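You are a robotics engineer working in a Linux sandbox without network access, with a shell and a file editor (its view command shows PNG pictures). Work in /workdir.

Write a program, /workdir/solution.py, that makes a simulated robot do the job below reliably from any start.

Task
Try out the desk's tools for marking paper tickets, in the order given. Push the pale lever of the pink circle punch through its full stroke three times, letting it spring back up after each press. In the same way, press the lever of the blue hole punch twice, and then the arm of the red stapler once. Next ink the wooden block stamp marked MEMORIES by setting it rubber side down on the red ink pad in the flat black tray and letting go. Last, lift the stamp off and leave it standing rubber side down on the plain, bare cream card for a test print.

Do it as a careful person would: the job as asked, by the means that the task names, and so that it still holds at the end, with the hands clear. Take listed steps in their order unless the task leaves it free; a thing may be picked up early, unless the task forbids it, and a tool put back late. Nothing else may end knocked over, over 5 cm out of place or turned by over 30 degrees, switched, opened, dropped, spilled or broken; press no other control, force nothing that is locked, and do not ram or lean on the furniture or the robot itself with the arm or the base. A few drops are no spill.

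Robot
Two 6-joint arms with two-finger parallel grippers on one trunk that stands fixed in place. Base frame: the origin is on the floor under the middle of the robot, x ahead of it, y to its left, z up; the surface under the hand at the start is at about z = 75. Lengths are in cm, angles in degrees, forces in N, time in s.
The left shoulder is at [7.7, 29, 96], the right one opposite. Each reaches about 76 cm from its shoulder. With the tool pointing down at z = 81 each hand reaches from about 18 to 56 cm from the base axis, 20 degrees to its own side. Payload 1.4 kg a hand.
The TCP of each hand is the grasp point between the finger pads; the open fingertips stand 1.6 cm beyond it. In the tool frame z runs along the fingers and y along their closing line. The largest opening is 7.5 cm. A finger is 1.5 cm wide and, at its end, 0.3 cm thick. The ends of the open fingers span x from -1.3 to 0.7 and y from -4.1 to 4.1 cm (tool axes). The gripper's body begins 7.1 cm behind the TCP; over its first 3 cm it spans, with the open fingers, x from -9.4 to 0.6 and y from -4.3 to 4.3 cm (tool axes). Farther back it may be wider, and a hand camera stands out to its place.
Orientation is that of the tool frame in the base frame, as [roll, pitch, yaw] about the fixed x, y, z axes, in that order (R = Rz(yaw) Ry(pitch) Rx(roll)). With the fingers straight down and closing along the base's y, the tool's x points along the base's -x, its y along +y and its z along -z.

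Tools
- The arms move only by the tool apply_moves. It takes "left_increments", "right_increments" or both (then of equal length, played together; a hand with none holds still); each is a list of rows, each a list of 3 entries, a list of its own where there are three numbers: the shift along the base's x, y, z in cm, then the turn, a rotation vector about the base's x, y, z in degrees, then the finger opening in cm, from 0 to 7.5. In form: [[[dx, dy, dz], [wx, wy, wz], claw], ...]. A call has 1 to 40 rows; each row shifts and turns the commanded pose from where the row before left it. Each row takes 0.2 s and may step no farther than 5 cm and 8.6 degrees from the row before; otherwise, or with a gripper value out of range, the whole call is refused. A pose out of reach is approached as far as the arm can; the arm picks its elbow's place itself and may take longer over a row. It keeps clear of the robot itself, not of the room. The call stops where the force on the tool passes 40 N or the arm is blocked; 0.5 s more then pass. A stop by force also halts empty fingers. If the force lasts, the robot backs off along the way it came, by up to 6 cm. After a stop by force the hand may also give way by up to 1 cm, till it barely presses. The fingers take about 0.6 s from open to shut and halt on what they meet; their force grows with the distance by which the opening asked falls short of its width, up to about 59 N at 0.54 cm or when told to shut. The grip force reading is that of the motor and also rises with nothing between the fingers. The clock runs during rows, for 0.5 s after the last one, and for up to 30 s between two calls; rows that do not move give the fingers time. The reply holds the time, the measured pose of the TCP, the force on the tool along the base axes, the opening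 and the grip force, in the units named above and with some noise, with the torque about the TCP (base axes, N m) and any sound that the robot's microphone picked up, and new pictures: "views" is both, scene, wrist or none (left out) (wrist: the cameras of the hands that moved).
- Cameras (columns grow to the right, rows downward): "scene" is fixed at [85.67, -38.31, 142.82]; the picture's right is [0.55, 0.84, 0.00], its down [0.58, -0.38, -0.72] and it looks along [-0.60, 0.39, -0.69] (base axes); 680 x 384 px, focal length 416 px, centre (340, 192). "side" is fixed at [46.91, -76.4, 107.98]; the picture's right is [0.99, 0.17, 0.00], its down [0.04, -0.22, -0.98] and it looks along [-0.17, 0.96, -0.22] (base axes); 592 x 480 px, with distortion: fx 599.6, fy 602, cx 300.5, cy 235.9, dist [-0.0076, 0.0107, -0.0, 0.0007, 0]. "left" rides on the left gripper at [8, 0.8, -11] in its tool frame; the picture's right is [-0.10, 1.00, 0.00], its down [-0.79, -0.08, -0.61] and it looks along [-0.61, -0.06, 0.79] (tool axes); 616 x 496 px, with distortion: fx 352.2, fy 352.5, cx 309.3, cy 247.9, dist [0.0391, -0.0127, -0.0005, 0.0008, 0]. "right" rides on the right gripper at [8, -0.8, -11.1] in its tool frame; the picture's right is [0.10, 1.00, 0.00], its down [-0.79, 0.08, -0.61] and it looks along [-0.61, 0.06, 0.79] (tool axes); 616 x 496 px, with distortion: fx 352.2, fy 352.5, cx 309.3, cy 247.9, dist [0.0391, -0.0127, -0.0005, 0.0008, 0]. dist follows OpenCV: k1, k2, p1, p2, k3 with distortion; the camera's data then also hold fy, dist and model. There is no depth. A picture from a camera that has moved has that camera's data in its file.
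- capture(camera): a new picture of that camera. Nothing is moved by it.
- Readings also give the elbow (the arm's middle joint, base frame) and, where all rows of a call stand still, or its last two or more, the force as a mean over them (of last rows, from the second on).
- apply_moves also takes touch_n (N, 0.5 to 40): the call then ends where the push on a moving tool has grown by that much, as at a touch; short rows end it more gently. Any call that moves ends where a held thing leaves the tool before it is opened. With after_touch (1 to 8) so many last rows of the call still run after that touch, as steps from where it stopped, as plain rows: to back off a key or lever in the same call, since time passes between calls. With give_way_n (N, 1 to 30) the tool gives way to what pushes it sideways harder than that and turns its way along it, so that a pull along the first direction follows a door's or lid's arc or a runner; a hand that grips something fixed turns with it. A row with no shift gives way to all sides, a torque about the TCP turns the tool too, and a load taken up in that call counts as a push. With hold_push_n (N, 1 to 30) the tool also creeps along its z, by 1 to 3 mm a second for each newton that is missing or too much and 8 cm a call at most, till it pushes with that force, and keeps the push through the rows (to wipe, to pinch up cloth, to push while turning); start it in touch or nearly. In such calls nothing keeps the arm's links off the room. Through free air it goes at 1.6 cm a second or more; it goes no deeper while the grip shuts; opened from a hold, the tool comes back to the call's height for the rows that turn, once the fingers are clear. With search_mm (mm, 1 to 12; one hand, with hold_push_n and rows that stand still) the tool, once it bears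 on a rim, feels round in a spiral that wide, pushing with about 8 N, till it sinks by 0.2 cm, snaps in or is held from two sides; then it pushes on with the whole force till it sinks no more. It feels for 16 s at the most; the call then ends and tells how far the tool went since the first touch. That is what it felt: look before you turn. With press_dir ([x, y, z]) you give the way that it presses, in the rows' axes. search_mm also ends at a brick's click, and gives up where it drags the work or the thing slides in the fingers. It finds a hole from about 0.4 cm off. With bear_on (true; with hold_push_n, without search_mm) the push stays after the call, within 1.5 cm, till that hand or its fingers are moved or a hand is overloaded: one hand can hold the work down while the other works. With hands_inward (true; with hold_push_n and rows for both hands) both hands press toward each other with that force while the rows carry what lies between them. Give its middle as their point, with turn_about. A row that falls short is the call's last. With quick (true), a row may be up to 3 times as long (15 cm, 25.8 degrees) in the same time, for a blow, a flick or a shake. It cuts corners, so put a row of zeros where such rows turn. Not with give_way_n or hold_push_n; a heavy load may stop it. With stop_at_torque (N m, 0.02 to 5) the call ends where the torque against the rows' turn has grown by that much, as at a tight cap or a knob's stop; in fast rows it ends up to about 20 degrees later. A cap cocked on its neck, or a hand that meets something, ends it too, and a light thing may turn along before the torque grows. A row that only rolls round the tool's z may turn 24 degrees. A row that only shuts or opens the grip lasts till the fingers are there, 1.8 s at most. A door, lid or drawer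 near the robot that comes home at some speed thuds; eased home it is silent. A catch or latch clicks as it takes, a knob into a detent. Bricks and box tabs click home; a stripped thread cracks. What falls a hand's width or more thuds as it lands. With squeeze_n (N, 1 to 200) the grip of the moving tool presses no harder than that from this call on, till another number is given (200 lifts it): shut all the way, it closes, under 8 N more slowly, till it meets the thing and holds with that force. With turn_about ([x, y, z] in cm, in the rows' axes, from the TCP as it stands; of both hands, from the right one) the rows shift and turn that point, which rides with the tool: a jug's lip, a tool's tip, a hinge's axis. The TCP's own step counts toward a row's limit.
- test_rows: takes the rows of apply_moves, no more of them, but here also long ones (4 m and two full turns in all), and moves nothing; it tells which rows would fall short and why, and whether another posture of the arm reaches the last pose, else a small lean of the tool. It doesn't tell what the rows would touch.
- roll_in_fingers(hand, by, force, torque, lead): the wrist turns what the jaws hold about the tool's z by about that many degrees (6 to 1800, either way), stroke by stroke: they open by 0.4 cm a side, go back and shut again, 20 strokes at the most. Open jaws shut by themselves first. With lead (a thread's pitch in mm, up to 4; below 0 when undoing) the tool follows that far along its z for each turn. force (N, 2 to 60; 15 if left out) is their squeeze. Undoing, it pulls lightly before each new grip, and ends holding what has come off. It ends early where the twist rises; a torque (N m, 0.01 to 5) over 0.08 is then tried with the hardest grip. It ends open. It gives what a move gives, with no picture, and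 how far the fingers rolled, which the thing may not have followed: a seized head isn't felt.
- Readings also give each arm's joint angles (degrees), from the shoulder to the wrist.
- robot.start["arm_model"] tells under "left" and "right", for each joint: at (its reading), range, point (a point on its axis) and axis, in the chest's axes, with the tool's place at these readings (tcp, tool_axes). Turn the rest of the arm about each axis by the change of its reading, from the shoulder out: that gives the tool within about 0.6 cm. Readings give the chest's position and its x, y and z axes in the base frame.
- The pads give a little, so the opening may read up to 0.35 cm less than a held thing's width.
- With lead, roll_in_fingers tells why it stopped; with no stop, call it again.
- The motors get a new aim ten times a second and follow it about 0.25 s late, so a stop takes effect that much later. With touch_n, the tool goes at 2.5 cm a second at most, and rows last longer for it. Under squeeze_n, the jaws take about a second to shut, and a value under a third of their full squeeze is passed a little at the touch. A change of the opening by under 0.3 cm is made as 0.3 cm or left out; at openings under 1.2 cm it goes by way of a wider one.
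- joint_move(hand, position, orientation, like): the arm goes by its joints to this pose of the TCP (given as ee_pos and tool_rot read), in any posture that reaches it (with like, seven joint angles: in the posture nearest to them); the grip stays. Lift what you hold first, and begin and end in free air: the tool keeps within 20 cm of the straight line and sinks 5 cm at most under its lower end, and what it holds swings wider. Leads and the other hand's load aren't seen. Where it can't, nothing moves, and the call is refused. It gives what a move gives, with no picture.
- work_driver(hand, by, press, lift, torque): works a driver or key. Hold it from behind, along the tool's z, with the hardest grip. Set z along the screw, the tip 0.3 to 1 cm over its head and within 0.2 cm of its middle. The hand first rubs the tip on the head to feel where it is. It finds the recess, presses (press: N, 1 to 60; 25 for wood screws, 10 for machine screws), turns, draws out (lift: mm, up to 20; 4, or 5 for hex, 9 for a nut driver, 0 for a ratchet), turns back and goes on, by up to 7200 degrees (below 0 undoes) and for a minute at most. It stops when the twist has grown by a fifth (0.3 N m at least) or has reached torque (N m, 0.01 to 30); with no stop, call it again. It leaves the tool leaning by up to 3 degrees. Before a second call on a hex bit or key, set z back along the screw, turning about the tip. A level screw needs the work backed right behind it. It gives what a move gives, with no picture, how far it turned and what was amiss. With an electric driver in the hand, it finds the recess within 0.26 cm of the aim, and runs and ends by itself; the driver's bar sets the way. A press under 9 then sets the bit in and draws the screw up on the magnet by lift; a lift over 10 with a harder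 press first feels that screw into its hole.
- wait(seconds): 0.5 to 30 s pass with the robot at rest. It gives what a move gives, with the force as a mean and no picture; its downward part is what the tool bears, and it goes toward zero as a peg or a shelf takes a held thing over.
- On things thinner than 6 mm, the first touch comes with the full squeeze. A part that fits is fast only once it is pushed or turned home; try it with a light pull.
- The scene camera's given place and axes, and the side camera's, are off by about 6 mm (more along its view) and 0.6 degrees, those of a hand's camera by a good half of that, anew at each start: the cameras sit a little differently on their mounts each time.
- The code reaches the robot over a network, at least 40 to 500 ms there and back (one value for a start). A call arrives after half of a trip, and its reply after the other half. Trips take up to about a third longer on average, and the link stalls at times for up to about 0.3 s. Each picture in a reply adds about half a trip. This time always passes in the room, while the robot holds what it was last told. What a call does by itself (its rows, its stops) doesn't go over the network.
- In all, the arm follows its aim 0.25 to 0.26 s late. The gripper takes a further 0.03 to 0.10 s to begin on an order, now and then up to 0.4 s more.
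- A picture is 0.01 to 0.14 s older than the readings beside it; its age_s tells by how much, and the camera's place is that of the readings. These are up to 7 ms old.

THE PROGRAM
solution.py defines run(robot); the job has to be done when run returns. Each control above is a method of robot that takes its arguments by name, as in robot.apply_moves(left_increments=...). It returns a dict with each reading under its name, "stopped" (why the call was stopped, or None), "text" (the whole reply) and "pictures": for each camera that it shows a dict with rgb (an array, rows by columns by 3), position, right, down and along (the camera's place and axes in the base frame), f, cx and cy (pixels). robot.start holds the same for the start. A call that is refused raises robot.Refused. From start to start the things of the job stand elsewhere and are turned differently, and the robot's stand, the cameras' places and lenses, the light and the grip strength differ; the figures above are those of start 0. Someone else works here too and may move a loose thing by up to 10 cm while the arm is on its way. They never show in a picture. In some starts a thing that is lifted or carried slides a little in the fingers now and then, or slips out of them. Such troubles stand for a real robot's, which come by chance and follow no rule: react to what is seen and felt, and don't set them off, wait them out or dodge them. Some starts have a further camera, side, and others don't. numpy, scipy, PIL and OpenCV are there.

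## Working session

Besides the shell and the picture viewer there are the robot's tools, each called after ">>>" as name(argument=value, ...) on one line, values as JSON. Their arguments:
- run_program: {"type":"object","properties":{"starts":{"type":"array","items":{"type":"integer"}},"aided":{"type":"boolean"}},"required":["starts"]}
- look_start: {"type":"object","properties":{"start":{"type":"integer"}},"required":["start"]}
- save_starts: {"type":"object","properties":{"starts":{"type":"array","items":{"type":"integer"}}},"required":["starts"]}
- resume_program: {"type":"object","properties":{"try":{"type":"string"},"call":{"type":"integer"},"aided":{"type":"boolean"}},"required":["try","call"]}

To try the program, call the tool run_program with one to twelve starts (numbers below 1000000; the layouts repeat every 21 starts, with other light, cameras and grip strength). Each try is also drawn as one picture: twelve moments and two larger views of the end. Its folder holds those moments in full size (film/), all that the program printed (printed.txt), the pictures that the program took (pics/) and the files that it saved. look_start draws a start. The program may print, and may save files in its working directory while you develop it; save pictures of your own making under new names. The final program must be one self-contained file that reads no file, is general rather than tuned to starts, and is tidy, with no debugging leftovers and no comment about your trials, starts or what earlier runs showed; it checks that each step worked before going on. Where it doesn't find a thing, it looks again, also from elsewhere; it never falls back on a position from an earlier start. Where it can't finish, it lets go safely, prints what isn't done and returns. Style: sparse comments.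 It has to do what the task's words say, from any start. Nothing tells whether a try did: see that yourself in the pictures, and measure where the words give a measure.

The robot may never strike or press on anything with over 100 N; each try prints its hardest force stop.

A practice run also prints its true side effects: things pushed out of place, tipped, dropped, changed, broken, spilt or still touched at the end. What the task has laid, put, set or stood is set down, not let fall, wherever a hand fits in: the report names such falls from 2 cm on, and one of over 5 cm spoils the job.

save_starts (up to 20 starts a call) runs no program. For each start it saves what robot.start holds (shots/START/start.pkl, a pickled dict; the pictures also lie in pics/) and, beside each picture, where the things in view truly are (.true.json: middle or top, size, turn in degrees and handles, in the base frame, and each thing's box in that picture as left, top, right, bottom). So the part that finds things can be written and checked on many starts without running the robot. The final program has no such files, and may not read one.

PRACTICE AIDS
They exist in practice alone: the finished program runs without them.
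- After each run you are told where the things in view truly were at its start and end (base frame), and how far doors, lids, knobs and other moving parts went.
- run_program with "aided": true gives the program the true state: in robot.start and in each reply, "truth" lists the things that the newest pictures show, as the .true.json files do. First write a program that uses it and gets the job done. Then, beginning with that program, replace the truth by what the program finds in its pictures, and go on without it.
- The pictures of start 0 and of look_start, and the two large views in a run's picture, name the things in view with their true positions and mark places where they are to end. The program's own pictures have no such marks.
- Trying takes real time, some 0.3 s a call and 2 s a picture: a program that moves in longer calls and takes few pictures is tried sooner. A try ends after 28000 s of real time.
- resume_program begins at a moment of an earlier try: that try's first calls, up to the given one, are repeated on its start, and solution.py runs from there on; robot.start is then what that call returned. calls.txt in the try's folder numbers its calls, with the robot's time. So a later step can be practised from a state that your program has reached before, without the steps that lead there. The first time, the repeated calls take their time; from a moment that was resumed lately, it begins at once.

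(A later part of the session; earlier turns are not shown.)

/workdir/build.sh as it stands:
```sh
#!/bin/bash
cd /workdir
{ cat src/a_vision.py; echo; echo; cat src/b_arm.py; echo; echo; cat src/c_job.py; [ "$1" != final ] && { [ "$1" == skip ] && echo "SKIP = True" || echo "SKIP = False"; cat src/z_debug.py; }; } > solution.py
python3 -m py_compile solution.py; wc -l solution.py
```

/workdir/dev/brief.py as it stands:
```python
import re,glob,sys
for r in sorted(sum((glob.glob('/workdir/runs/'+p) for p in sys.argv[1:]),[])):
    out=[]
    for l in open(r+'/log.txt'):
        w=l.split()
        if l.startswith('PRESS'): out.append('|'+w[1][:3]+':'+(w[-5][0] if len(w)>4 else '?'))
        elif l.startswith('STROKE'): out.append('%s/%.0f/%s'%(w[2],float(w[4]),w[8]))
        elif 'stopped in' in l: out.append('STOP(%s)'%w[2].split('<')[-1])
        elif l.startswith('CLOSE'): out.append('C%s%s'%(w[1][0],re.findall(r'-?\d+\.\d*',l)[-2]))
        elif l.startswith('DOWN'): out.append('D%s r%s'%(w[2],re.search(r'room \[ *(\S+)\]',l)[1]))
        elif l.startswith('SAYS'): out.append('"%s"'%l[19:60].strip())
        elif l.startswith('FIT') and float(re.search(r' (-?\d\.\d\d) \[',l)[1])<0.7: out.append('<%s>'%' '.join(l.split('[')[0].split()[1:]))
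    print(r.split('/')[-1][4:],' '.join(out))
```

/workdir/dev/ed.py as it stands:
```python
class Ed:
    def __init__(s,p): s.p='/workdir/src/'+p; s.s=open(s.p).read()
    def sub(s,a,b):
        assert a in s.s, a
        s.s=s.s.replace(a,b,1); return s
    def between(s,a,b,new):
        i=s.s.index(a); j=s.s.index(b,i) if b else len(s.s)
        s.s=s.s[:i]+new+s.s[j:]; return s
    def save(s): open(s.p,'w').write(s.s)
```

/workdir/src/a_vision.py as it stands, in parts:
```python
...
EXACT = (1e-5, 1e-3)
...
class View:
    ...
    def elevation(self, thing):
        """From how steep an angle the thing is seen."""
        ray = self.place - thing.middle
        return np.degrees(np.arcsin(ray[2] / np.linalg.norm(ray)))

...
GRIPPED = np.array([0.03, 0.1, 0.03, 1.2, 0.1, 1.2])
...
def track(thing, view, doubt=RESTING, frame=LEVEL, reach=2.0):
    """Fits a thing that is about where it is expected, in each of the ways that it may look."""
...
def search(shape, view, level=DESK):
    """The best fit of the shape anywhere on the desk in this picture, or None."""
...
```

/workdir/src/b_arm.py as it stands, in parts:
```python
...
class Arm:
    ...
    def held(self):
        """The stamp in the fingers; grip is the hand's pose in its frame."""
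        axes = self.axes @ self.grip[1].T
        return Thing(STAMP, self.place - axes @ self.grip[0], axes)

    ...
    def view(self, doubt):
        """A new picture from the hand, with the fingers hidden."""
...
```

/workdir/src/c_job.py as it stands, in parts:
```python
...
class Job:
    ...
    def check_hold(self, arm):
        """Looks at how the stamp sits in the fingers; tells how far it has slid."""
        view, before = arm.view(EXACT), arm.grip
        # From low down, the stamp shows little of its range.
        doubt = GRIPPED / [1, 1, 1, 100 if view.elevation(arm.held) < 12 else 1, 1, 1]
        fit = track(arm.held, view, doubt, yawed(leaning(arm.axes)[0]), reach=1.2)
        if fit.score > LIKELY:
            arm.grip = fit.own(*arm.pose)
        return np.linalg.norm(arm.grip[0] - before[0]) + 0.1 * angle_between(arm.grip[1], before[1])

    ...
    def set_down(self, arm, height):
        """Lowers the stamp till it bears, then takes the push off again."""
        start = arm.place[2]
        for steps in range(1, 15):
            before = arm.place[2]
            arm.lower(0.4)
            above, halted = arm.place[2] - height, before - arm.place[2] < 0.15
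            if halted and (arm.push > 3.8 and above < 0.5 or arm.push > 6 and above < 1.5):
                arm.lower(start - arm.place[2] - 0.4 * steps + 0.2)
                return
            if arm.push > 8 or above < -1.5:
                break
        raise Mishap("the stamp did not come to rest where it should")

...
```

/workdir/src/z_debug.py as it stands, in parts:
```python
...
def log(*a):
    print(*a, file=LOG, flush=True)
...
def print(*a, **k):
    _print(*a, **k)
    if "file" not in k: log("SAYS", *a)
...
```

```bash
cd /workdir/dev; python3 brief.py '033_*' | cut -c1-330; cd ../runs/033_start70020; awk '/^MEET/{f=1} f' log.txt | grep -v 'capture<\|travel' | cut -c1-170 | head -90
```

```text
start70015 |cir:r STOP(stroke) -0.01/27/5 -0.07/26/5 |hol:r -0.04/28/2 -0.01/28/2 |sta:l 0.35/23/1 Cl2.4 D0.06 r4.61 Cl2.1 D-0.23 r3.09
start70016 |cir:r STOP(stroke) -0.06/26/6 -0.01/24/5 |hol:r -0.01/26/2 -0.02/23/2 |sta:l -0.05/17/2 Cl2.4 D0.01 r8.3 Cl1.4 <21 held stamp* 0.58> Cr1.1 D-0.49 r2.55
start70017 |cir:r 0.06/25/3 0.09/26/7 0.09/26/7 |hol:r 0.05/22/2 0.05/21/2 |sta:l 0.05/16/3 Cl2.7 D0.05 r4.71 Cl2.0 <22 held stamp 0.69> Cr2.4 D0.21 r2.39
start70018 |cir:r -0.08/28/2 -0.12/26/5 -0.15/26/5 |hol:r -0.04/26/3 0.01/23/2 |sta:l 0.20/16/2 Cl2.5 D-0.01 r2.69 Cl0.9 D0.18 r3.09
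start70019 |cir:r 0.18/25/3 0.18/24/7 0.18/26/7 |hol:r 0.19/23/3 0.16/22/2 |sta:l 0.04/16/2 Cl2.0 D-0.32 r7.92 Cr1.3 D-0.10 r1.46
start70020 |cir:l 0.05/25/3 0.04/25/7 0.14/25/8 |hol:r 0.15/23/2 0.17/21/2 |sta:l 0.03/17/3 Cl2.1 D-0.16 r8. Cl1.9 Cr1.6 D-1.53 r2.16 "the stamp did not come to rest where it s" D-1.57 r2.64 "the stamp did not come to rest where it s" D-1.57 r2.94 "the stamp did not come to rest where it s" D-1.52 r2.64 "the stamp did not come t
start70021 |cir:r 0.12/29/2 0.15/26/5 0.19/26/5 |hol:r 0.23/29/0 0.24/28/0 |sta:l 0.21/19/2 Cl1.3 D0.17 r6.59 Cl0.2 D0.11 r1.58
start70022 |cir:r STOP(stroke) 0.11/25/6 0.09/24/6 |hol:r 0.15/27/2 0.09/23/2 |sta:l -0.03/17/2 Cl2.6 D0.03 r8.32 Cl2.7 D0.06 r2.11
start70023 |cir:r 0.06/25/2 0.01/26/6 -0.00/26/6 |hol:r -0.10/21/2 -0.10/24/2 |sta:l 0.14/16/2 Cl1.5 D0.26 r8. Cl2.1 D-0.15 r1.67
start70028 |cir:r -0.02/26/2 0.15/25/5 0.18/25/5 |hol:r 0.15/21/2 0.18/22/2 |sta:l -0.06/17/2 Cl1.9 "the stamp has slid in the fingers." D0.02 r3.59 Cl2.0 D-0.38 r1.69
start70031 |cir:r 0.06/28/2 0.04/26/5 0.05/25/5 |hol:r -0.07/22/2 -0.06/24/2 |sta:l 0.06/17/2 Cl1.1 D-0.00 r6.22 Cl2.4 Cr1.0 D-1.78 r2.34 "the stamp did not come to rest where it s" D-1.76 r2.39 "the stamp did not come to rest where it s" D-1.84 r2.04 "the stamp did not come to rest where it s" D-1.66 r2.17 "the stamp did not co
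start70034 |cir:r -0.01/25/2 -0.02/26/6 0.03/26/6 |hol:r 0.01/22/2 0.08/22/2 |sta:l 0.28/17/2 Cl2.7 D0.22 r6.18 Cl3.2 <21 held stamp* 0.63> Cr2.3 D-0.65 r2.13
MEET 0.8s [31.  6. 79.] -90.00000000000001
  #179 t310 set_fingers<hand_over<stand_stamp r 4 [0. 0. 0.] p [23.9, -44.86, 97.81] F [0.48, -0.12, -0.26] w 7.5 
FIT 20 hold stamp 0.91 [30.96  5.97 79.42] yaw -90 pitch 0 err [0. 0.] 0.00
    grip [-2.11  0.01  1.77] head -0 tilt 55
FIT 21 held stamp 0.91 [30.51  6.8  79.11] yaw -90 pitch 11 err [0.47 0.17] 0.05
   off [ 0.03 -0.04  0.04]
  #190 t339 steer<take<hand_over r 10 [-0.78  8.11 -5.57] p [30.53, 2.63, 83.87] F [0.6, 1.1, 3.0] w 7.5 
FIT 22 held stamp 0.95 [30.67  6.62 79.11] yaw -90 pitch 11 err [ 0.07 -0.62] -0.64
   off [-0.13  0.14 -0.6 ]
  #193 t342 steer<take<hand_over r 5 [ 0.23  2.1  -1.67] p [30.44, 4.29, 81.8] F [-2.1, -3.1, 0.6] w 7.5 
  #194 t343 steer<take<hand_over r 2 [0.32 0.44 0.4 ] p [30.86, 4.87, 82.3] F [-3.1, -1.9, 0.7] w 7.5 
  #195 t345 set_fingers<close_on<take r 4 [0. 0. 0.] p [30.75, 4.91, 82.31] F [-1.06, -2.59, 0.71] w 2.94 
CLOSE right grip [2.2 0.  2.1] head -180 tilt 61 F [-0.8, -2.6, 1.6] w 2.94
  #196 t347 set_fingers<hand_over<stand_stamp l 4 [0. 0. 0.] p [31.14, 7.99, 80.8] F [-0.49, 0.36, 1.82] w 7.5 
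  #197 t349 steer<hand_over<stand_stamp l 7 [-0.04  4.97  3.37] p [30.46, 12.98, 83.57] F [-0.7, -0.3, -0.4] w 7.5 
FIT 23 hold stamp 0.89 [30.72  6.8  78.66] yaw -90 pitch 10 err [-0.  0.] 0.00
    grip [2.28 0.01 2.66] head 180 tilt 60
FIT 24 sight card 0.97 [62.9  -6.28 75.  ] yaw 84 pitch 0 err [-0.28  0.73] 0.25
   off [-0.13  0.14 -0.34] [-1.63 -0.4  -0.06] change 0.3253283269847104
FIT 25 sight card 0.96 [62.72 -6.07 75.  ] yaw 85 pitch 0 err [0.44 0.54] -0.16
   off [-0.13  0.14 -0.5 ] [-1.2   0.14 -0.06] change 0.32506747382731144
FIT 26 hold stamp 0.93 [62.88 -6.4  78.98] yaw -111 pitch 14 err [-0. -0.] 0.00
    grip [ 2.51 -0.02  2.7 ] head -180 tilt 64
  #212 t377 steer<put<stand_stamp r 3 [-0.25  0.11 -1.74] p [62.0, -8.14, 80.75] F [-4.4, -0.1, 1.1] w 2.92 
  #213 t378 lower<lower<set_down r 3 [ 0.   0.  -0.4] p [62.07, -8.12, 80.33] F [-7.48, -1.72, 2.06] w 2.92 
  #214 t379 lower<lower<set_down r 3 [ 0.   0.  -0.4] p [61.92, -8.13, 79.76] F [-4.66, -1.09, 1.23] w 2.92 
  #215 t380 lower<lower<set_down r 3 [ 0.   0.  -0.4] p [61.97, -8.1, 79.47] F [-8.08, -2.13, 1.38] w 2.92 
  #216 t381 lower<lower<set_down r 3 [ 0.   0.  -0.4] p [62.09, -8.07, 79.31] F [-2.43, -1.13, 2.07] w 2.92 
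  #217 t383 lower<lower<set_down r 3 [ 0.   0.  -0.4] p [62.16, -8.07, 79.08] F [-1.94, -0.9, 2.44] w 2.92 
  #218 t384 lower<lower<set_down r 3 [ 0.   0.  -0.4] p [62.12, -8.05, 78.43] F [-0.28, -0.39, 1.56] w 2.92 
  #219 t385 lower<lower<set_down r 3 [ 0.   0.  -0.4] p [62.2, -8.04, 78.17] F [-3.46, -0.72, 2.63] w 2.92 
  #220 t386 lower<lower<set_down r 3 [ 0.   0.  -0.4] p [62.34, -7.96, 78.13] F [-5.02, -1.18, 2.69] w 2.92 
  #221 t387 lower<lower<set_down r 3 [ 0.   0.  -0.4] p [62.5, -7.89, 78.07] F [-6.32, -1.09, 3.62] w 2.92 
  #222 t389 lower<lower<set_down r 3 [ 0.   0.  -0.4] p [62.66, -7.79, 78.01] F [-2.71, -0.64, 3.24] w 2.92 
  #223 t390 lower<lower<set_down r 3 [ 0.   0.  -0.4] p [62.82, -7.66, 77.93] F [-6.04, -1.46, 3.65] w 2.92 
DOWN miss -1.53 head 70 tilt 52 room [2.16] leeway 3.4
SAYS Trying again: the stamp did not come to rest where it should.
  #224 t391 steer<rise<draw_back r 5 [0. 0. 4.] p [61.54, -7.96, 78.53] F [4.2, 1.2, -3.3] w 2.92 
  #225 t393 steer<rise<draw_back r 5 [1.28 0.3  3.4 ] p [62.76, -7.74, 81.71] F [2.1, 0.2, -1.5] w 2.92 
FIT 27 hold stamp 0.92 [63.27 -5.87 77.96] yaw -110 pitch 14 err [-0. -0.] 0.00
    grip [ 2.6  -0.03  2.69] head -180 tilt 66
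FIT 28 sight card 0.97 [62.99 -5.83 75.  ] yaw 84 pitch 0 err [ 0.11 -0.13] 0.07
   off [-0.13  0.14 -0.43] [-1.08  0.   -0.06] change 0.3500400466890685
FIT 29 sight card 0.96 [62.9  -5.74 75.  ] yaw 85 pitch 0 err [-0.15  0.11] -0.05
   off [-0.13  0.14 -0.48] [-1.23  0.11 -0.06] change 0.10856934592496385
FIT 30 hold stamp 0.91 [62.84 -6.15 79.23] yaw -111 pitch 17 err [-0. -0.] 0.00
    grip [ 2.6  -0.04  2.7 ] head 180 tilt 67
  #238 t407 steer<put<stand_stamp r 3 [-0.04  0.11 -1.89] p [62.11, -7.75, 80.7] F [-13.1, -3.0, 1.1] w 2.92 
  #239 t408 lower<lower<set_down r 3 [ 0.   0.  -0.4] p [62.14, -7.79, 80.38] F [-2.61, -0.73, 1.11] w 2.92 
  #240 t409 lower<lower<set_down r 3 [ 0.   0.  -0.4] p [62.17, -7.77, 79.94] F [-1.58, -0.54, 1.08] w 2.92 
  #241 t410 lower<lower<set_down r 3 [ 0.   0.  -0.4] p [62.29, -7.72, 79.66] F [0.77, -0.31, 1.35] w 2.92 
  #242 t412 lower<lower<set_down r 3 [ 0.   0.  -0.4] p [62.32, -7.71, 79.38] F [-1.05, -0.97, 1.38] w 2.92 
  #243 t413 lower<lower<set_down r 3 [ 0.   0.  -0.4] p [62.27, -7.75, 78.93] F [-1.38, -0.47, 1.17] w 2.92 
  #244 t414 lower<lower<set_down r 3 [ 0.   0.  -0.4] p [62.32, -7.7, 78.61] F [0.23, -0.04, 1.96] w 2.92 
  #245 t415 lower<lower<set_down r 3 [ 0.   0.  -0.4] p [62.32, -7.7, 78.21] F [-1.98, -0.82, 1.83] w 2.92 
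  #246 t416 lower<lower<set_down r 3 [ 0.   0.  -0.4] p [62.46, -7.63, 78.18] F [0.85, -0.23, 1.68] w 2.92 
  #247 t418 lower<lower<set_down r 3 [ 0.   0.  -0.4] p [62.64, -7.57, 78.08] F [-2.72, -1.06, 2.73] w 2.92 
DOWN miss -1.57 head 71 tilt 50 room [2.64] leeway 3.0
SAYS Trying again: the stamp did not come to rest where it should.
  #248 t419 steer<rise<draw_back r 5 [0. 0. 4.] p [61.61, -7.79, 79.03] F [-0.3, 0.5, -2.8] w 2.92 
  #249 t421 steer<rise<draw_back r 4 [1.03 0.22 3.05] p [62.88, -7.47, 82.66] F [5.7, 1.1, -1.0] w 2.92 
FIT 31 hold stamp 0.92 [63.32 -5.73 78.86] yaw -109 pitch 16 err [ 0. -0.] 0.00
    grip [ 2.58 -0.04  2.7 ] head 180 tilt 67
FIT 32 sight card 0.97 [62.82 -5.76 75.  ] yaw 85 pitch 0 err [-0.03  0.03] 0.09
   off [-0.13  0.14 -0.39] [-1.27  0.14 -0.06] change 0.11408322498094481
FIT 33 sight card 0.96 [62.74 -5.78 75.  ] yaw 86 pitch 0 err [-0.21 -0.07] -0.10
   off [-0.13  0.14 -0.49] [-1.47  0.07 -0.06] change 0.12031038858084926
FIT 34 hold stamp* 0.93 [62.63 -5.58 78.77] yaw -110 pitch 17 err [-0.  0.] 0.00
    grip [ 3.02 -0.01  2.68] head -180 tilt 68
  #262 t435 steer<put<stand_stamp r 3 [-0.01 -0.51 -1.39] p [62.08, -7.94, 81.43] F [-10.8, -2.2, 0.4] w 2.92 
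  #263 t436 steer<put<stand_stamp r 2 [ 0.04 -0.26  0.  ] p [62.06, -8.19, 81.29] F [-6.7, 0.2, 0.8] w 2.92 
  #264 t437 lower<lower<set_down r 3 [ 0.   0.  -0.4] p [62.01, -8.2, 80.91] F [-6.17, -0.47, 1.4] w 2.92 
  #265 t438 lower<lower<set_down r 3 [ 0.   0.  -0.4] p [62.04, -8.2, 80.65] F [-2.95, -0.21, 1.63] w 2.92 
  #266 t440 lower<lower<set_down r 3 [ 0.   0.  -0.4] p [62.08, -8.2, 80.23] F [-1.44, 0.12, 1.61] w 2.92 
  #267 t441 lower<lower<set_down r 3 [ 0.   0.  -0.4] p [62.21, -8.15, 80.1] F [-1.21, -0.14, 1.42] w 2.92 
  #268 t442 lower<lower<set_down r 3 [ 0.   0.  -0.4] p [62.21, -8.16, 79.59] F [0.25, 0.26, 1.32] w 2.92 
  #269 t443 lower<lower<set_down r 3 [ 0.   0.  -0.4] p [62.31, -8.15, 79.27] F [-0.59, 0.09, 2.23] w 2.92 
  #270 t444 lower<lower<set_down r 3 [ 0.   0.  -0.4] p [62.23, -8.16, 78.88] F [1.21, 0.59, 1.17] w 2.92 
  #271 t446 lower<lower<set_down r 3 [ 0.   0.  -0.4] p [62.15, -8.19, 78.27] F [-2.63, -0.09, 1.95] w 2.92 
DOWN miss -1.57 head 72 tilt 50 room [2.94] leeway 3.1
SAYS Trying again: the stamp did not come to rest where it should.
  #272 t447 steer<rise<draw_back r 5 [0. 0. 4.] p [61.66, -8.3, 80.25] F [0.8, 0.0, -1.9] w 2.92 
  #273 t448 steer<rise<draw_back r 3 [0.49 0.11 2.02] p [62.21, -8.11, 82.29] F [-0.3, 0.9, -3.1] w 2.9 
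FIT 35 hold stamp 0.93 [62.62 -6.32 78.53] yaw -108 pitch 15 err [-0.  0.] -0.00
    grip [ 2.57 -0.04  2.69] head 180 tilt 66
FIT 36 sight card 0.97 [62.81 -5.88 75.  ] yaw 85 pitch 0 err [-0.27 -0.22] 0.10
   off [-0.13  0.14 -0.39] [-1.74 -0.15 -0.06] change 0.12203738986905377
FIT 37 sight card 0.96 [62.66 -5.76 75.  ] yaw 86 pitch 0 err [0.33 0.26] -0.10
   off [-0.13  0.14 -0.49] [-1.42  0.11 -0.06] change 0.18947209609094282
FIT 38 hold stamp 0.91 [62.57 -6.13 78.92] yaw -109 pitch 16 err [ 0. -0.] 0.00
```

```bash
cd /workdir/runs/033_start70031; awk '/^MEET/{f=1} f' log.txt | grep -v 'capture<\|travel\|   off' | cut -c1-170 | head -60; awk '/^MEET/{f=1} f' log.txt | grep 'grip \[\|DOWN' | tail -16
```

```text
MEET 0.6s [31.  9. 79.] -90.00000000000001
  #161 t333 set_fingers<hand_over<stand_stamp r 4 [0. 0. 0.] p [23.93, -45.01, 97.43] F [-0.77, 1.01, -0.92] w 7.46 
FIT 20 hold stamp 0.94 [31.17  9.06 79.37] yaw -90 pitch 0 err [-0. -0.] -0.00
    grip [-2.12  0.05  1.87] head -0 tilt 51
FIT 21 held stamp 0.92 [31.23  9.45 78.92] yaw -91 pitch 12 err [ 0.54 -0.38] 0.08
  #170 t355 steer<take<hand_over r 10 [ 0.14  7.66 -5.88] p [31.42, 5.24, 83.38] F [-0.2, -0.2, 1.6] w 7.46 
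FIT 22 held stamp 0.95 [31.27  9.36 78.92] yaw -91 pitch 12 err [0.03 0.91] -0.33
  #173 t359 steer<take<hand_over r 6 [-0.13  2.34 -1.89] p [30.8, 7.14, 81.12] F [-2.8, -4.1, 1.0] w 7.46 
  #174 t361 steer<take<hand_over r 3 [0.49 0.43 0.36] p [31.4, 7.61, 81.5] F [-1.4, -2.2, 0.9] w 7.46 
  #175 t363 set_fingers<close_on<take r 4 [0. 0. 0.] p [31.3, 7.59, 81.48] F [-3.23, -3.51, 0.78] w 2.91 
CLOSE right grip [2.2 0.  2.1] head -180 tilt 65 F [-2.2, -3.9, 1.0] w 2.91
  #176 t365 set_fingers<hand_over<stand_stamp l 4 [0. 0. 0.] p [31.16, 11.21, 80.87] F [-1.22, 0.46, 1.4] w 7.46 
  #177 t368 steer<hand_over<stand_stamp l 6 [-0.02  4.67  3.77] p [30.49, 15.73, 84.01] F [-0.5, -1.4, -3.7] w 7.46 
FIT 23 hold stamp 0.91 [31.29  9.43 78.41] yaw -91 pitch 19 err [-0. -0.] 0.00
    grip [ 2.62 -0.01  2.32] head -180 tilt 72
FIT 24 sight card 0.98 [ 58.03 -10.78  75.  ] yaw 153 pitch 0 err [ 0.44 -0.56] -0.02
FIT 25 sight card 0.98 [ 58.13 -10.61  75.  ] yaw 154 pitch 0 err [-0.9  -0.68] 0.19
FIT 26 hold stamp 0.89 [ 58.24 -11.38  79.59] yaw -110 pitch 25 err [-0.  0.] 0.00
    grip [2.81 0.01 2.24] head -180 tilt 76
  #194 t406 steer<put<stand_stamp r 3 [ 0.24  0.04 -1.87] p [57.76, -12.97, 80.48] F [-7.5, 0.0, 1.2] w 2.91 
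  #195 t408 steer<put<stand_stamp r 2 [0.22 0.13 0.  ] p [57.95, -12.82, 80.39] F [-5.2, 0.9, 0.5] w 2.91 
  #196 t409 lower<lower<set_down r 3 [ 0.   0.  -0.4] p [58.08, -12.85, 80.08] F [-4.51, 0.43, 1.61] w 2.91 
  #197 t411 lower<lower<set_down r 3 [ 0.   0.  -0.4] p [58.03, -12.84, 79.74] F [-2.45, -0.01, 1.26] w 2.91 
  #198 t413 lower<lower<set_down r 3 [ 0.   0.  -0.4] p [58.11, -12.86, 79.48] F [-1.5, 0.32, 1.48] w 2.91 
  #199 t414 lower<lower<set_down r 3 [ 0.   0.  -0.4] p [58.18, -12.83, 79.16] F [-2.83, 0.08, 1.66] w 2.91 
  #200 t416 lower<lower<set_down r 3 [ 0.   0.  -0.4] p [58.3, -12.81, 78.86] F [-0.27, -0.21, 1.92] w 2.91 
  #201 t417 lower<lower<set_down r 3 [ 0.   0.  -0.4] p [58.25, -12.83, 78.31] F [-0.94, -0.06, 1.68] w 2.91 
  #202 t419 lower<lower<set_down r 3 [ 0.   0.  -0.4] p [58.29, -12.84, 77.97] F [-0.27, -0.23, 1.62] w 2.91 
  #203 t420 lower<lower<set_down r 3 [ 0.   0.  -0.4] p [58.26, -12.85, 77.58] F [-0.96, -0.07, 1.78] w 2.91 
DOWN miss -1.78 head 72 tilt 50 room [2.34] leeway 6.9
SAYS Trying again: the stamp did not come to rest where it should.
  #204 t422 steer<rise<draw_back r 5 [0. 0. 4.] p [57.61, -12.95, 79.57] F [2.1, 1.5, -3.1] w 2.91 
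  #205 t424 steer<rise<draw_back r 3 [0.65 0.1  2.01] p [58.33, -12.85, 81.71] F [-1.5, 0.2, -2.6] w 2.91 
FIT 27 hold stamp 0.90 [ 58.82 -11.31  78.58] yaw -109 pitch 26 err [-0.  0.] 0.00
    grip [ 2.87 -0.01  2.22] head -180 tilt 77
FIT 28 sight card 0.96 [ 58.02 -10.61  75.  ] yaw 153 pitch 0 err [0.75 0.35] -0.27
FIT 29 sight card 0.98 [ 58.2  -10.81  75.  ] yaw 154 pitch 0 err [-0.88 -0.31] 0.24
FIT 30 hold stamp 0.92 [ 57.81 -10.74  79.61] yaw -109 pitch 26 err [-0. -0.] 0.00
    grip [3.18 0.02 2.09] head -179 tilt 76
  #219 t447 steer<put<stand_stamp r 3 [ 0.23 -0.56 -1.9 ] p [57.56, -13.1, 81.18] F [-0.8, -0.6, 0.7] w 2.91 
  #220 t448 lower<lower<set_down r 3 [ 0.   0.  -0.4] p [57.6, -13.14, 80.78] F [-2.83, -0.06, 1.49] w 2.91 
  #221 t450 lower<lower<set_down r 3 [ 0.   0.  -0.4] p [57.62, -13.15, 80.31] F [-1.54, 0.4, 1.5] w 2.91 
  #222 t451 lower<lower<set_down r 3 [ 0.   0.  -0.4] p [57.67, -13.21, 80.06] F [-0.41, 0.07, 1.7] w 2.91 
  #223 t453 lower<lower<set_down r 3 [ 0.   0.  -0.4] p [57.69, -13.13, 79.77] F [-1.05, -0.15, 2.06] w 2.91 
  #224 t454 lower<lower<set_down r 3 [ 0.   0.  -0.4] p [57.67, -13.15, 79.26] F [-1.12, -0.42, 1.99] w 2.91 
  #225 t456 lower<lower<set_down r 3 [ 0.   0.  -0.4] p [57.67, -13.14, 78.86] F [0.04, 0.14, 1.99] w 2.91 
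  #226 t458 lower<lower<set_down r 3 [ 0.   0.  -0.4] p [57.62, -13.16, 78.34] F [-2.07, 0.22, 2.02] w 2.91 
  #227 t459 lower<lower<set_down r 3 [ 0.   0.  -0.4] p [57.6, -13.16, 77.98] F [-1.27, -0.02, 1.84] w 2.91 
  #228 t461 lower<lower<set_down r 3 [ 0.   0.  -0.4] p [57.7, -13.16, 77.65] F [-0.52, -0.19, 1.91] w 2.91 
DOWN miss -1.76 head 72 tilt 50 room [2.39] leeway 7.3
SAYS Trying again: the stamp did not come to rest where it should.
  #229 t463 steer<rise<draw_back r 5 [0. 0. 4.] p [57.01, -13.26, 79.85] F [0.3, 0.6, -3.1] w 2.91 
  #230 t464 steer<rise<draw_back r 3 [0.69 0.1  1.8 ] p [57.7, -13.07, 81.68] F [0.1, 0.7, -2.3] w 2.91 
FIT 31 hold stamp 0.92 [ 58.29 -11.14  78.57] yaw -109 pitch 24 err [-0. -0.] -0.00
    grip [3.11 0.02 2.13] head -179 tilt 75
FIT 32 sight card 0.96 [ 57.99 -10.62  75.  ] yaw 153 pitch 0 err [0.86 0.37] -0.25
FIT 33 sight card 0.98 [ 58.15 -10.75  75.  ] yaw 154 pitch 0 err [-0.88 -0.43] 0.22
FIT 34 hold stamp 0.89 [ 57.99 -11.    80.36] yaw -110 pitch 23 err [-0. -0.] -0.00
    grip [3.04 0.03 2.17] head -179 tilt 73
  #244 t487 steer<put<stand_stamp r 4 [ 0.09 -0.2  -2.75] p [56.96, -13.18, 80.28] F [-4.4, 0.8, 1.4] w 2.91 
CLOSE right grip [2.2 0.  2.1] head -180 tilt 65 F [-2.2, -3.9, 1.0] w 2.91
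    grip [ 2.62 -0.01  2.32] head -180 tilt 72
    grip [2.81 0.01 2.24] head -180 tilt 76
DOWN miss -1.78 head 72 tilt 50 room [2.34] leeway 6.9
    grip [ 2.87 -0.01  2.22] head -180 tilt 77
    grip [3.18 0.02 2.09] head -179 tilt 76
DOWN miss -1.76 head 72 tilt 50 room [2.39] leeway 7.3
    grip [3.11 0.02 2.13] head -179 tilt 75
    grip [3.04 0.03 2.17] head -179 tilt 73
DOWN miss -1.84 head 72 tilt 50 room [2.04] leeway 7.2
    grip [2.98 0.01 2.19] head -179 tilt 72
    grip [3.01 0.02 2.18] head -179 tilt 73
DOWN miss -1.66 head 72 tilt 50 room [2.17] leeway 7.2
    grip [2.98 0.03 2.2 ] head -179 tilt 72
    grip [3.06 0.02 2.21] head -179 tilt 73
DOWN miss -1.51 head 73 tilt 52 room [2.06] leeway 7.0
```

```bash
cd /workdir/dev; grep 'circle punch' ../runs/033_start70020/log.txt | cut -c1-120; grep -v '^  #' ../runs/033_start70028/log.txt | sed -n '/CLOSE/,/DOWN/p' | head -20 | cut -c1-150; cp src_bak_032/* ../src/; python3 - <<'E'
from ed import Ed
Ed('c_job.py').sub('''        view, before = arm.view(EXACT), arm.grip
        fit = track(arm.held, view, GRIPPED, arm.axes, reach=1.2)
''','''        view, before, held = arm.view(EXACT), arm.grip, arm.held
        fit = track(held, view, GRIPPED, arm.axes, reach=1.2)
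        if view.elevation(held) < 12:
            # From so low down, the stamp shows too little of its range.
            ray = held.middle - view.place
            fit.place -= ray * (ray @ (fit.middle - held.middle)) / (ray @ ray)
''').sub('for steps in range(1, 15):','for steps in range(1, 22):').sub('if arm.push > 8 or above < -1.5:','if arm.push > 8 or above < -3:').save()
E
cd ..; ./build.sh
cd dev; cat > t_down.py <<'E'
import glob,re,numpy as np
for d in sorted(glob.glob('../runs/03[23]*')):
    seq=[];prev=None
    for l in open(d+'/log.txt'):
        m=re.search(r' p \[(.*?)\] F \[(.*?)\]',l)
        if m and 'set_down' in l and '-0.4]' in l:
            z=float(m.group(1).split(',')[2]);f=float(m.group(2).split(',')[2]);seq.append('%.2f/%.1f'%(prev-z,f))
        if m: prev=float(m.group(1).split(',')[2])
        if l.startswith('DOWN'):
            print(d[-5:],l.split()[2],'t'+l.split()[6],' '.join(seq));seq=[]
E
python3 t_down.py | grep -v '^70020\|^70031' | cut -c1-150
```

```text
SURVEY 2.1s circle punch [47.64  0.9  75.  ] 176 0.82; hole punch [ 48.82 -16.81  75.  ] 179 0.94; stapler [46.85 15.81 
PRESS circle punch left head -36 tilt 15
FIT 1 sight circle punch 0.94 [48.13  0.13 75.  ] yaw 179 pitch 0 err [ 0.23 -2.12] 0.09
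FIT 2 sight circle punch 0.94 [48.09  0.06 75.  ] yaw 179 pitch 0 err [0.41 0.06] -0.17
FIT 3 sight circle punch 0.94 [48.49 -0.17 75.  ] yaw 180 pitch 0 err [0.09 0.08] 0.01
FIT 4 sight circle punch 0.94 [48.54 -0.16 75.  ] yaw 180 pitch 0 err [-0.11  0.2 ] -0.00
CLOSE left grip [0.   0.   2.25] head 0 tilt -0 F [0.1, -0.4, 1.9] w 2.91
FIT 12 hold stamp 0.81 [40.17 33.06 77.12] yaw 67 pitch -1 err [0. 0.] 0.00
    grip [0.04 0.01 2.29] head -0 tilt -0
FIT 13 sight ink pad 0.95 [45.19 23.79 75.  ] yaw 166 pitch 0 err [-0.68 -2.29] -0.40
   off [-0.    0.    0.08] [-2.62 -4.36 -0.05] change 0.9086341236934145
FIT 14 sight ink pad 0.95 [45.12 23.93 75.  ] yaw 166 pitch 0 err [-0.67 -0.84] 0.13
   off [-0.   -0.    0.21] [-3.3  -5.2  -0.04] change 0.2046974299752011
FIT 15 hold stamp 0.87 [45.73 23.61 79.89] yaw -14 pitch 7 err [0. 0.] 0.00
    grip [0.08 0.02 2.95] head -0 tilt -6
SAYS Trying again: the stamp has slid in the fingers.
AHEAD 5.2s
FIT 16 hold stamp 0.86 [45.88 23.6  84.  ] yaw -14 pitch 11 err [0. 0.] 0.00
    grip [ 0.21 -0.01  2.99] head -1 tilt -10
FIT 17 sight ink pad 0.95 [45.26 23.6  75.  ] yaw 166 pitch 0 err [-0.84  0.37] -0.24
   off [-0.    0.   -0.03] [-4.13 -4.83  0.01] change 0.4428118046832112
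   off [-0.    0.   -0.03] [-4.13 -4.83  0.01] change 0.0
FIT 18 hold stamp 0.78 [44.21 23.61 80.14] yaw -14 pitch -2 err [ 0. -0.] 0.00
    grip [0.16 0.02 3.07] head -0 tilt -9
DOWN miss 0.02 head -14 tilt -9 room [3.59] leeway 1.9
CLOSE left grip [-2.1  0.   2.1] head 0 tilt 50 F [-0.4, 0.1, 2.0] w 2.91
1462 solution.py
70003 0.81 t-2 0.41/0.7 0.18/2.2 0.03/3.4 0.03/4.4 0.03/5.2 0.07/7.0
70003 -0.12 t40 0.08/1.4 0.49/1.6 0.48/1.7 0.12/1.9 0.44/1.9 0.06/3.0 0.00/3.9
70004 0.07 t0 0.42/1.3 0.35/1.8 0.36/1.8 0.32/3.9 0.01/5.5
70004 -0.19 t47 0.45/1.4 0.39/2.0 0.27/2.3 0.45/1.5 0.06/2.9 -0.03/3.4 0.02/4.1
70005 0.03 t15 0.48/1.9 0.31/2.0 0.46/1.9 0.16/4.7 0.04/8.1
70005 0.46 t48 0.45/1.8 0.30/2.0 0.37/3.7 0.01/6.9
70005 -0.00 t50 0.00/-1.3 -0.09/-1.0 -0.11/-0.2 -0.08/0.7 -0.05/1.7 0.11/1.9 0.67/1.8 0.61/1.7 0.02/1.7 0.05/2.8 0.03/3.4 -0.01/3.5 0.02/4.7
70006 -0.24 t-4 0.23/1.3 0.47/1.4 0.13/2.0 0.48/1.9 0.28/2.5 0.03/4.1
70006 -0.03 t34 0.12/-1.3 0.13/-0.5 0.15/0.0 0.22/0.1 0.09/0.7 0.16/1.2 0.04/1.5 0.30/2.0 0.04/2.2 -0.02/3.4 0.00/5.4
70007 0.19 t-0 0.37/1.5 0.37/2.2 0.43/1.9 0.09/3.4 0.03/4.5
70007 0.49 t51 0.04/1.1 0.07/1.4 0.16/1.8 0.40/1.7 0.07/3.3 0.06/4.0
70008 -0.23 t-1 0.36/1.8 0.44/1.4 0.38/1.7 0.41/1.7 0.37/2.1 0.04/4.3
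70008 -0.64 t51 0.50/1.5 0.16/1.5 0.53/2.0 0.27/1.8 0.37/1.8 0.37/2.2 0.03/2.5 0.05/3.1 0.03/4.1
70009 0.09 t-3 0.37/0.6 0.22/1.3 0.47/0.9 0.16/3.0 0.03/3.8 0.03/5.3
70009 -0.10 t51 0.48/1.6 0.24/2.2 0.44/2.0 0.54/1.6 0.01/2.6 -0.02/3.4 0.00/4.4
70010 0.02 t-0 0.22/0.8 0.27/1.8 0.35/2.1 0.40/2.8 0.04/4.6
70010 -0.90 t51 0.44/1.7 0.79/1.7 0.34/1.1 0.30/2.0 0.43/1.8 0.14/2.3 0.04/2.9 0.06/3.9
70011 0.27 t-1 0.39/2.1 0.50/1.1 0.33/1.6 0.21/3.6 0.05/4.9
70011 -0.10 t47 0.52/1.2 0.38/1.8 0.33/1.9 0.56/2.0 0.03/3.0 -0.04/2.3 0.01/4.0
70012 -0.01 t-4 0.26/0.6 0.35/1.6 0.35/1.6 0.37/2.5 0.03/3.6 0.04/5.5
70012 -0.03 t51 0.24/1.5 0.37/1.9 0.90/1.4 0.07/1.6 0.24/2.4 0.00/3.1 -0.02/3.8 0.04/4.7
70013 0.03 t33 0.22/1.5 0.38/1.8 0.39/2.0 0.31/1.6 0.20/3.8 0.02/4.7
70013 0.24 t52 0.61/1.9 0.08/1.5 0.31/2.1 0.07/2.3 0.05/3.3 0.09/3.9
70014 -0.19 t31 0.19/2.1 0.48/2.0 0.32/1.7 0.45/2.3 0.09/4.6
70014 -0.26 t51 0.17/1.7 0.42/2.1 0.40/1.9 0.50/1.5 0.47/1.9 0.02/2.1 0.04/2.9 0.07/4.2
70015 0.06 t-3 0.25/1.9 0.36/1.4 0.34/1.7 0.28/3.6 0.05/5.0
70015 -0.23 t30 0.22/1.2 0.37/1.4 0.85/0.2 -0.04/1.7 0.23/1.6 0.38/2.2 0.02/2.5 0.05/3.7 0.03/5.2
70016 0.01 t-1 0.23/1.4 0.44/1.7 0.25/1.4 0.48/1.7 0.19/3.3 0.01/5.2
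70016 -0.49 t51 0.41/1.1 0.29/1.3 0.22/1.5 0.37/1.9 0.54/1.9 0.10/2.5 0.04/3.3 0.06/4.2
70017 0.05 t44 0.33/2.1 0.45/2.0 0.41/1.7 0.26/3.1 -0.01/4.8
70017 0.21 t52 0.48/1.4 0.54/2.1 0.25/1.6 0.12/2.4 0.04/2.6 0.05/3.2 0.02/4.1
70018 -0.01 t9 0.40/1.9 0.42/1.8 0.41/2.0 0.36/2.4 0.03/4.4
70018 0.18 t44 -0.11/-0.4 -0.11/-0.3 -0.12/0.7 -0.04/1.6 0.20/1.4 0.46/2.0 0.30/2.2 0.57/2.6 -0.03/3.3 -0.01/3.4 0.02/4.4
70019 -0.32 t-1 0.28/1.2 0.41/1.6 0.37/1.9 0.36/1.8 0.28/3.2 0.01/4.6
70019 -0.10 t52 0.13/2.0 0.56/1.4 0.39/2.1 0.12/2.4 0.03/3.2 0.06/3.8 0.04/4.9
70021 0.17 t1 0.41/1.8 0.33/1.8 0.38/1.7 0.05/3.9
70021 0.11 t43 0.01/-1.2 -0.09/-0.3 0.26/-0.5 -0.07/1.2 0.00/1.2 0.05/2.2 0.59/1.7 0.26/1.9 0.21/2.1 0.35/1.5 0.01/3.2 0.02/4.0
70022 0.03 t-0 0.25/1.2 0.27/1.4 0.13/2.0 0.45/1.8 0.36/2.0 0.38/2.7 0.07/3.9
70022 0.06 t49 0.37/2.0 0.41/1.8 0.62/1.9 0.10/3.0 0.00/2.4 -0.02/3.3 -0.02/4.5
70023 0.26 t-1 0.13/1.5 0.39/1.2 0.24/2.6 0.04/3.6 0.04/5.2
70023 -0.15 t51 0.00/-0.2 -0.14/0.6 -0.01/1.1 0.09/1.2 0.37/1.6 0.59/1.5 0.37/2.0 0.03/3.0 0.00/3.5 -0.01/4.0
70028 0.02 t-9 0.19/1.2 0.43/1.2 0.48/1.3 0.17/1.2 0.18/3.1 0.01/4.1
70028 -0.38 t50 -0.02/-0.1 0.01/0.8 -0.06/1.3 0.17/1.4 0.21/0.9 0.49/1.8 0.38/1.6 0.09/3.0 -0.02/3.9
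70034 0.22 t39 0.41/1.2 0.42/1.9 0.36/1.8 0.30/2.5 0.02/4.2
70034 -0.65 t52 0.17/2.1 0.38/2.1 0.49/1.9 0.31/1.8 0.39/2.3 0.04/3.0 0.08/3.6 0.06/3.0 0.06/3.9
```

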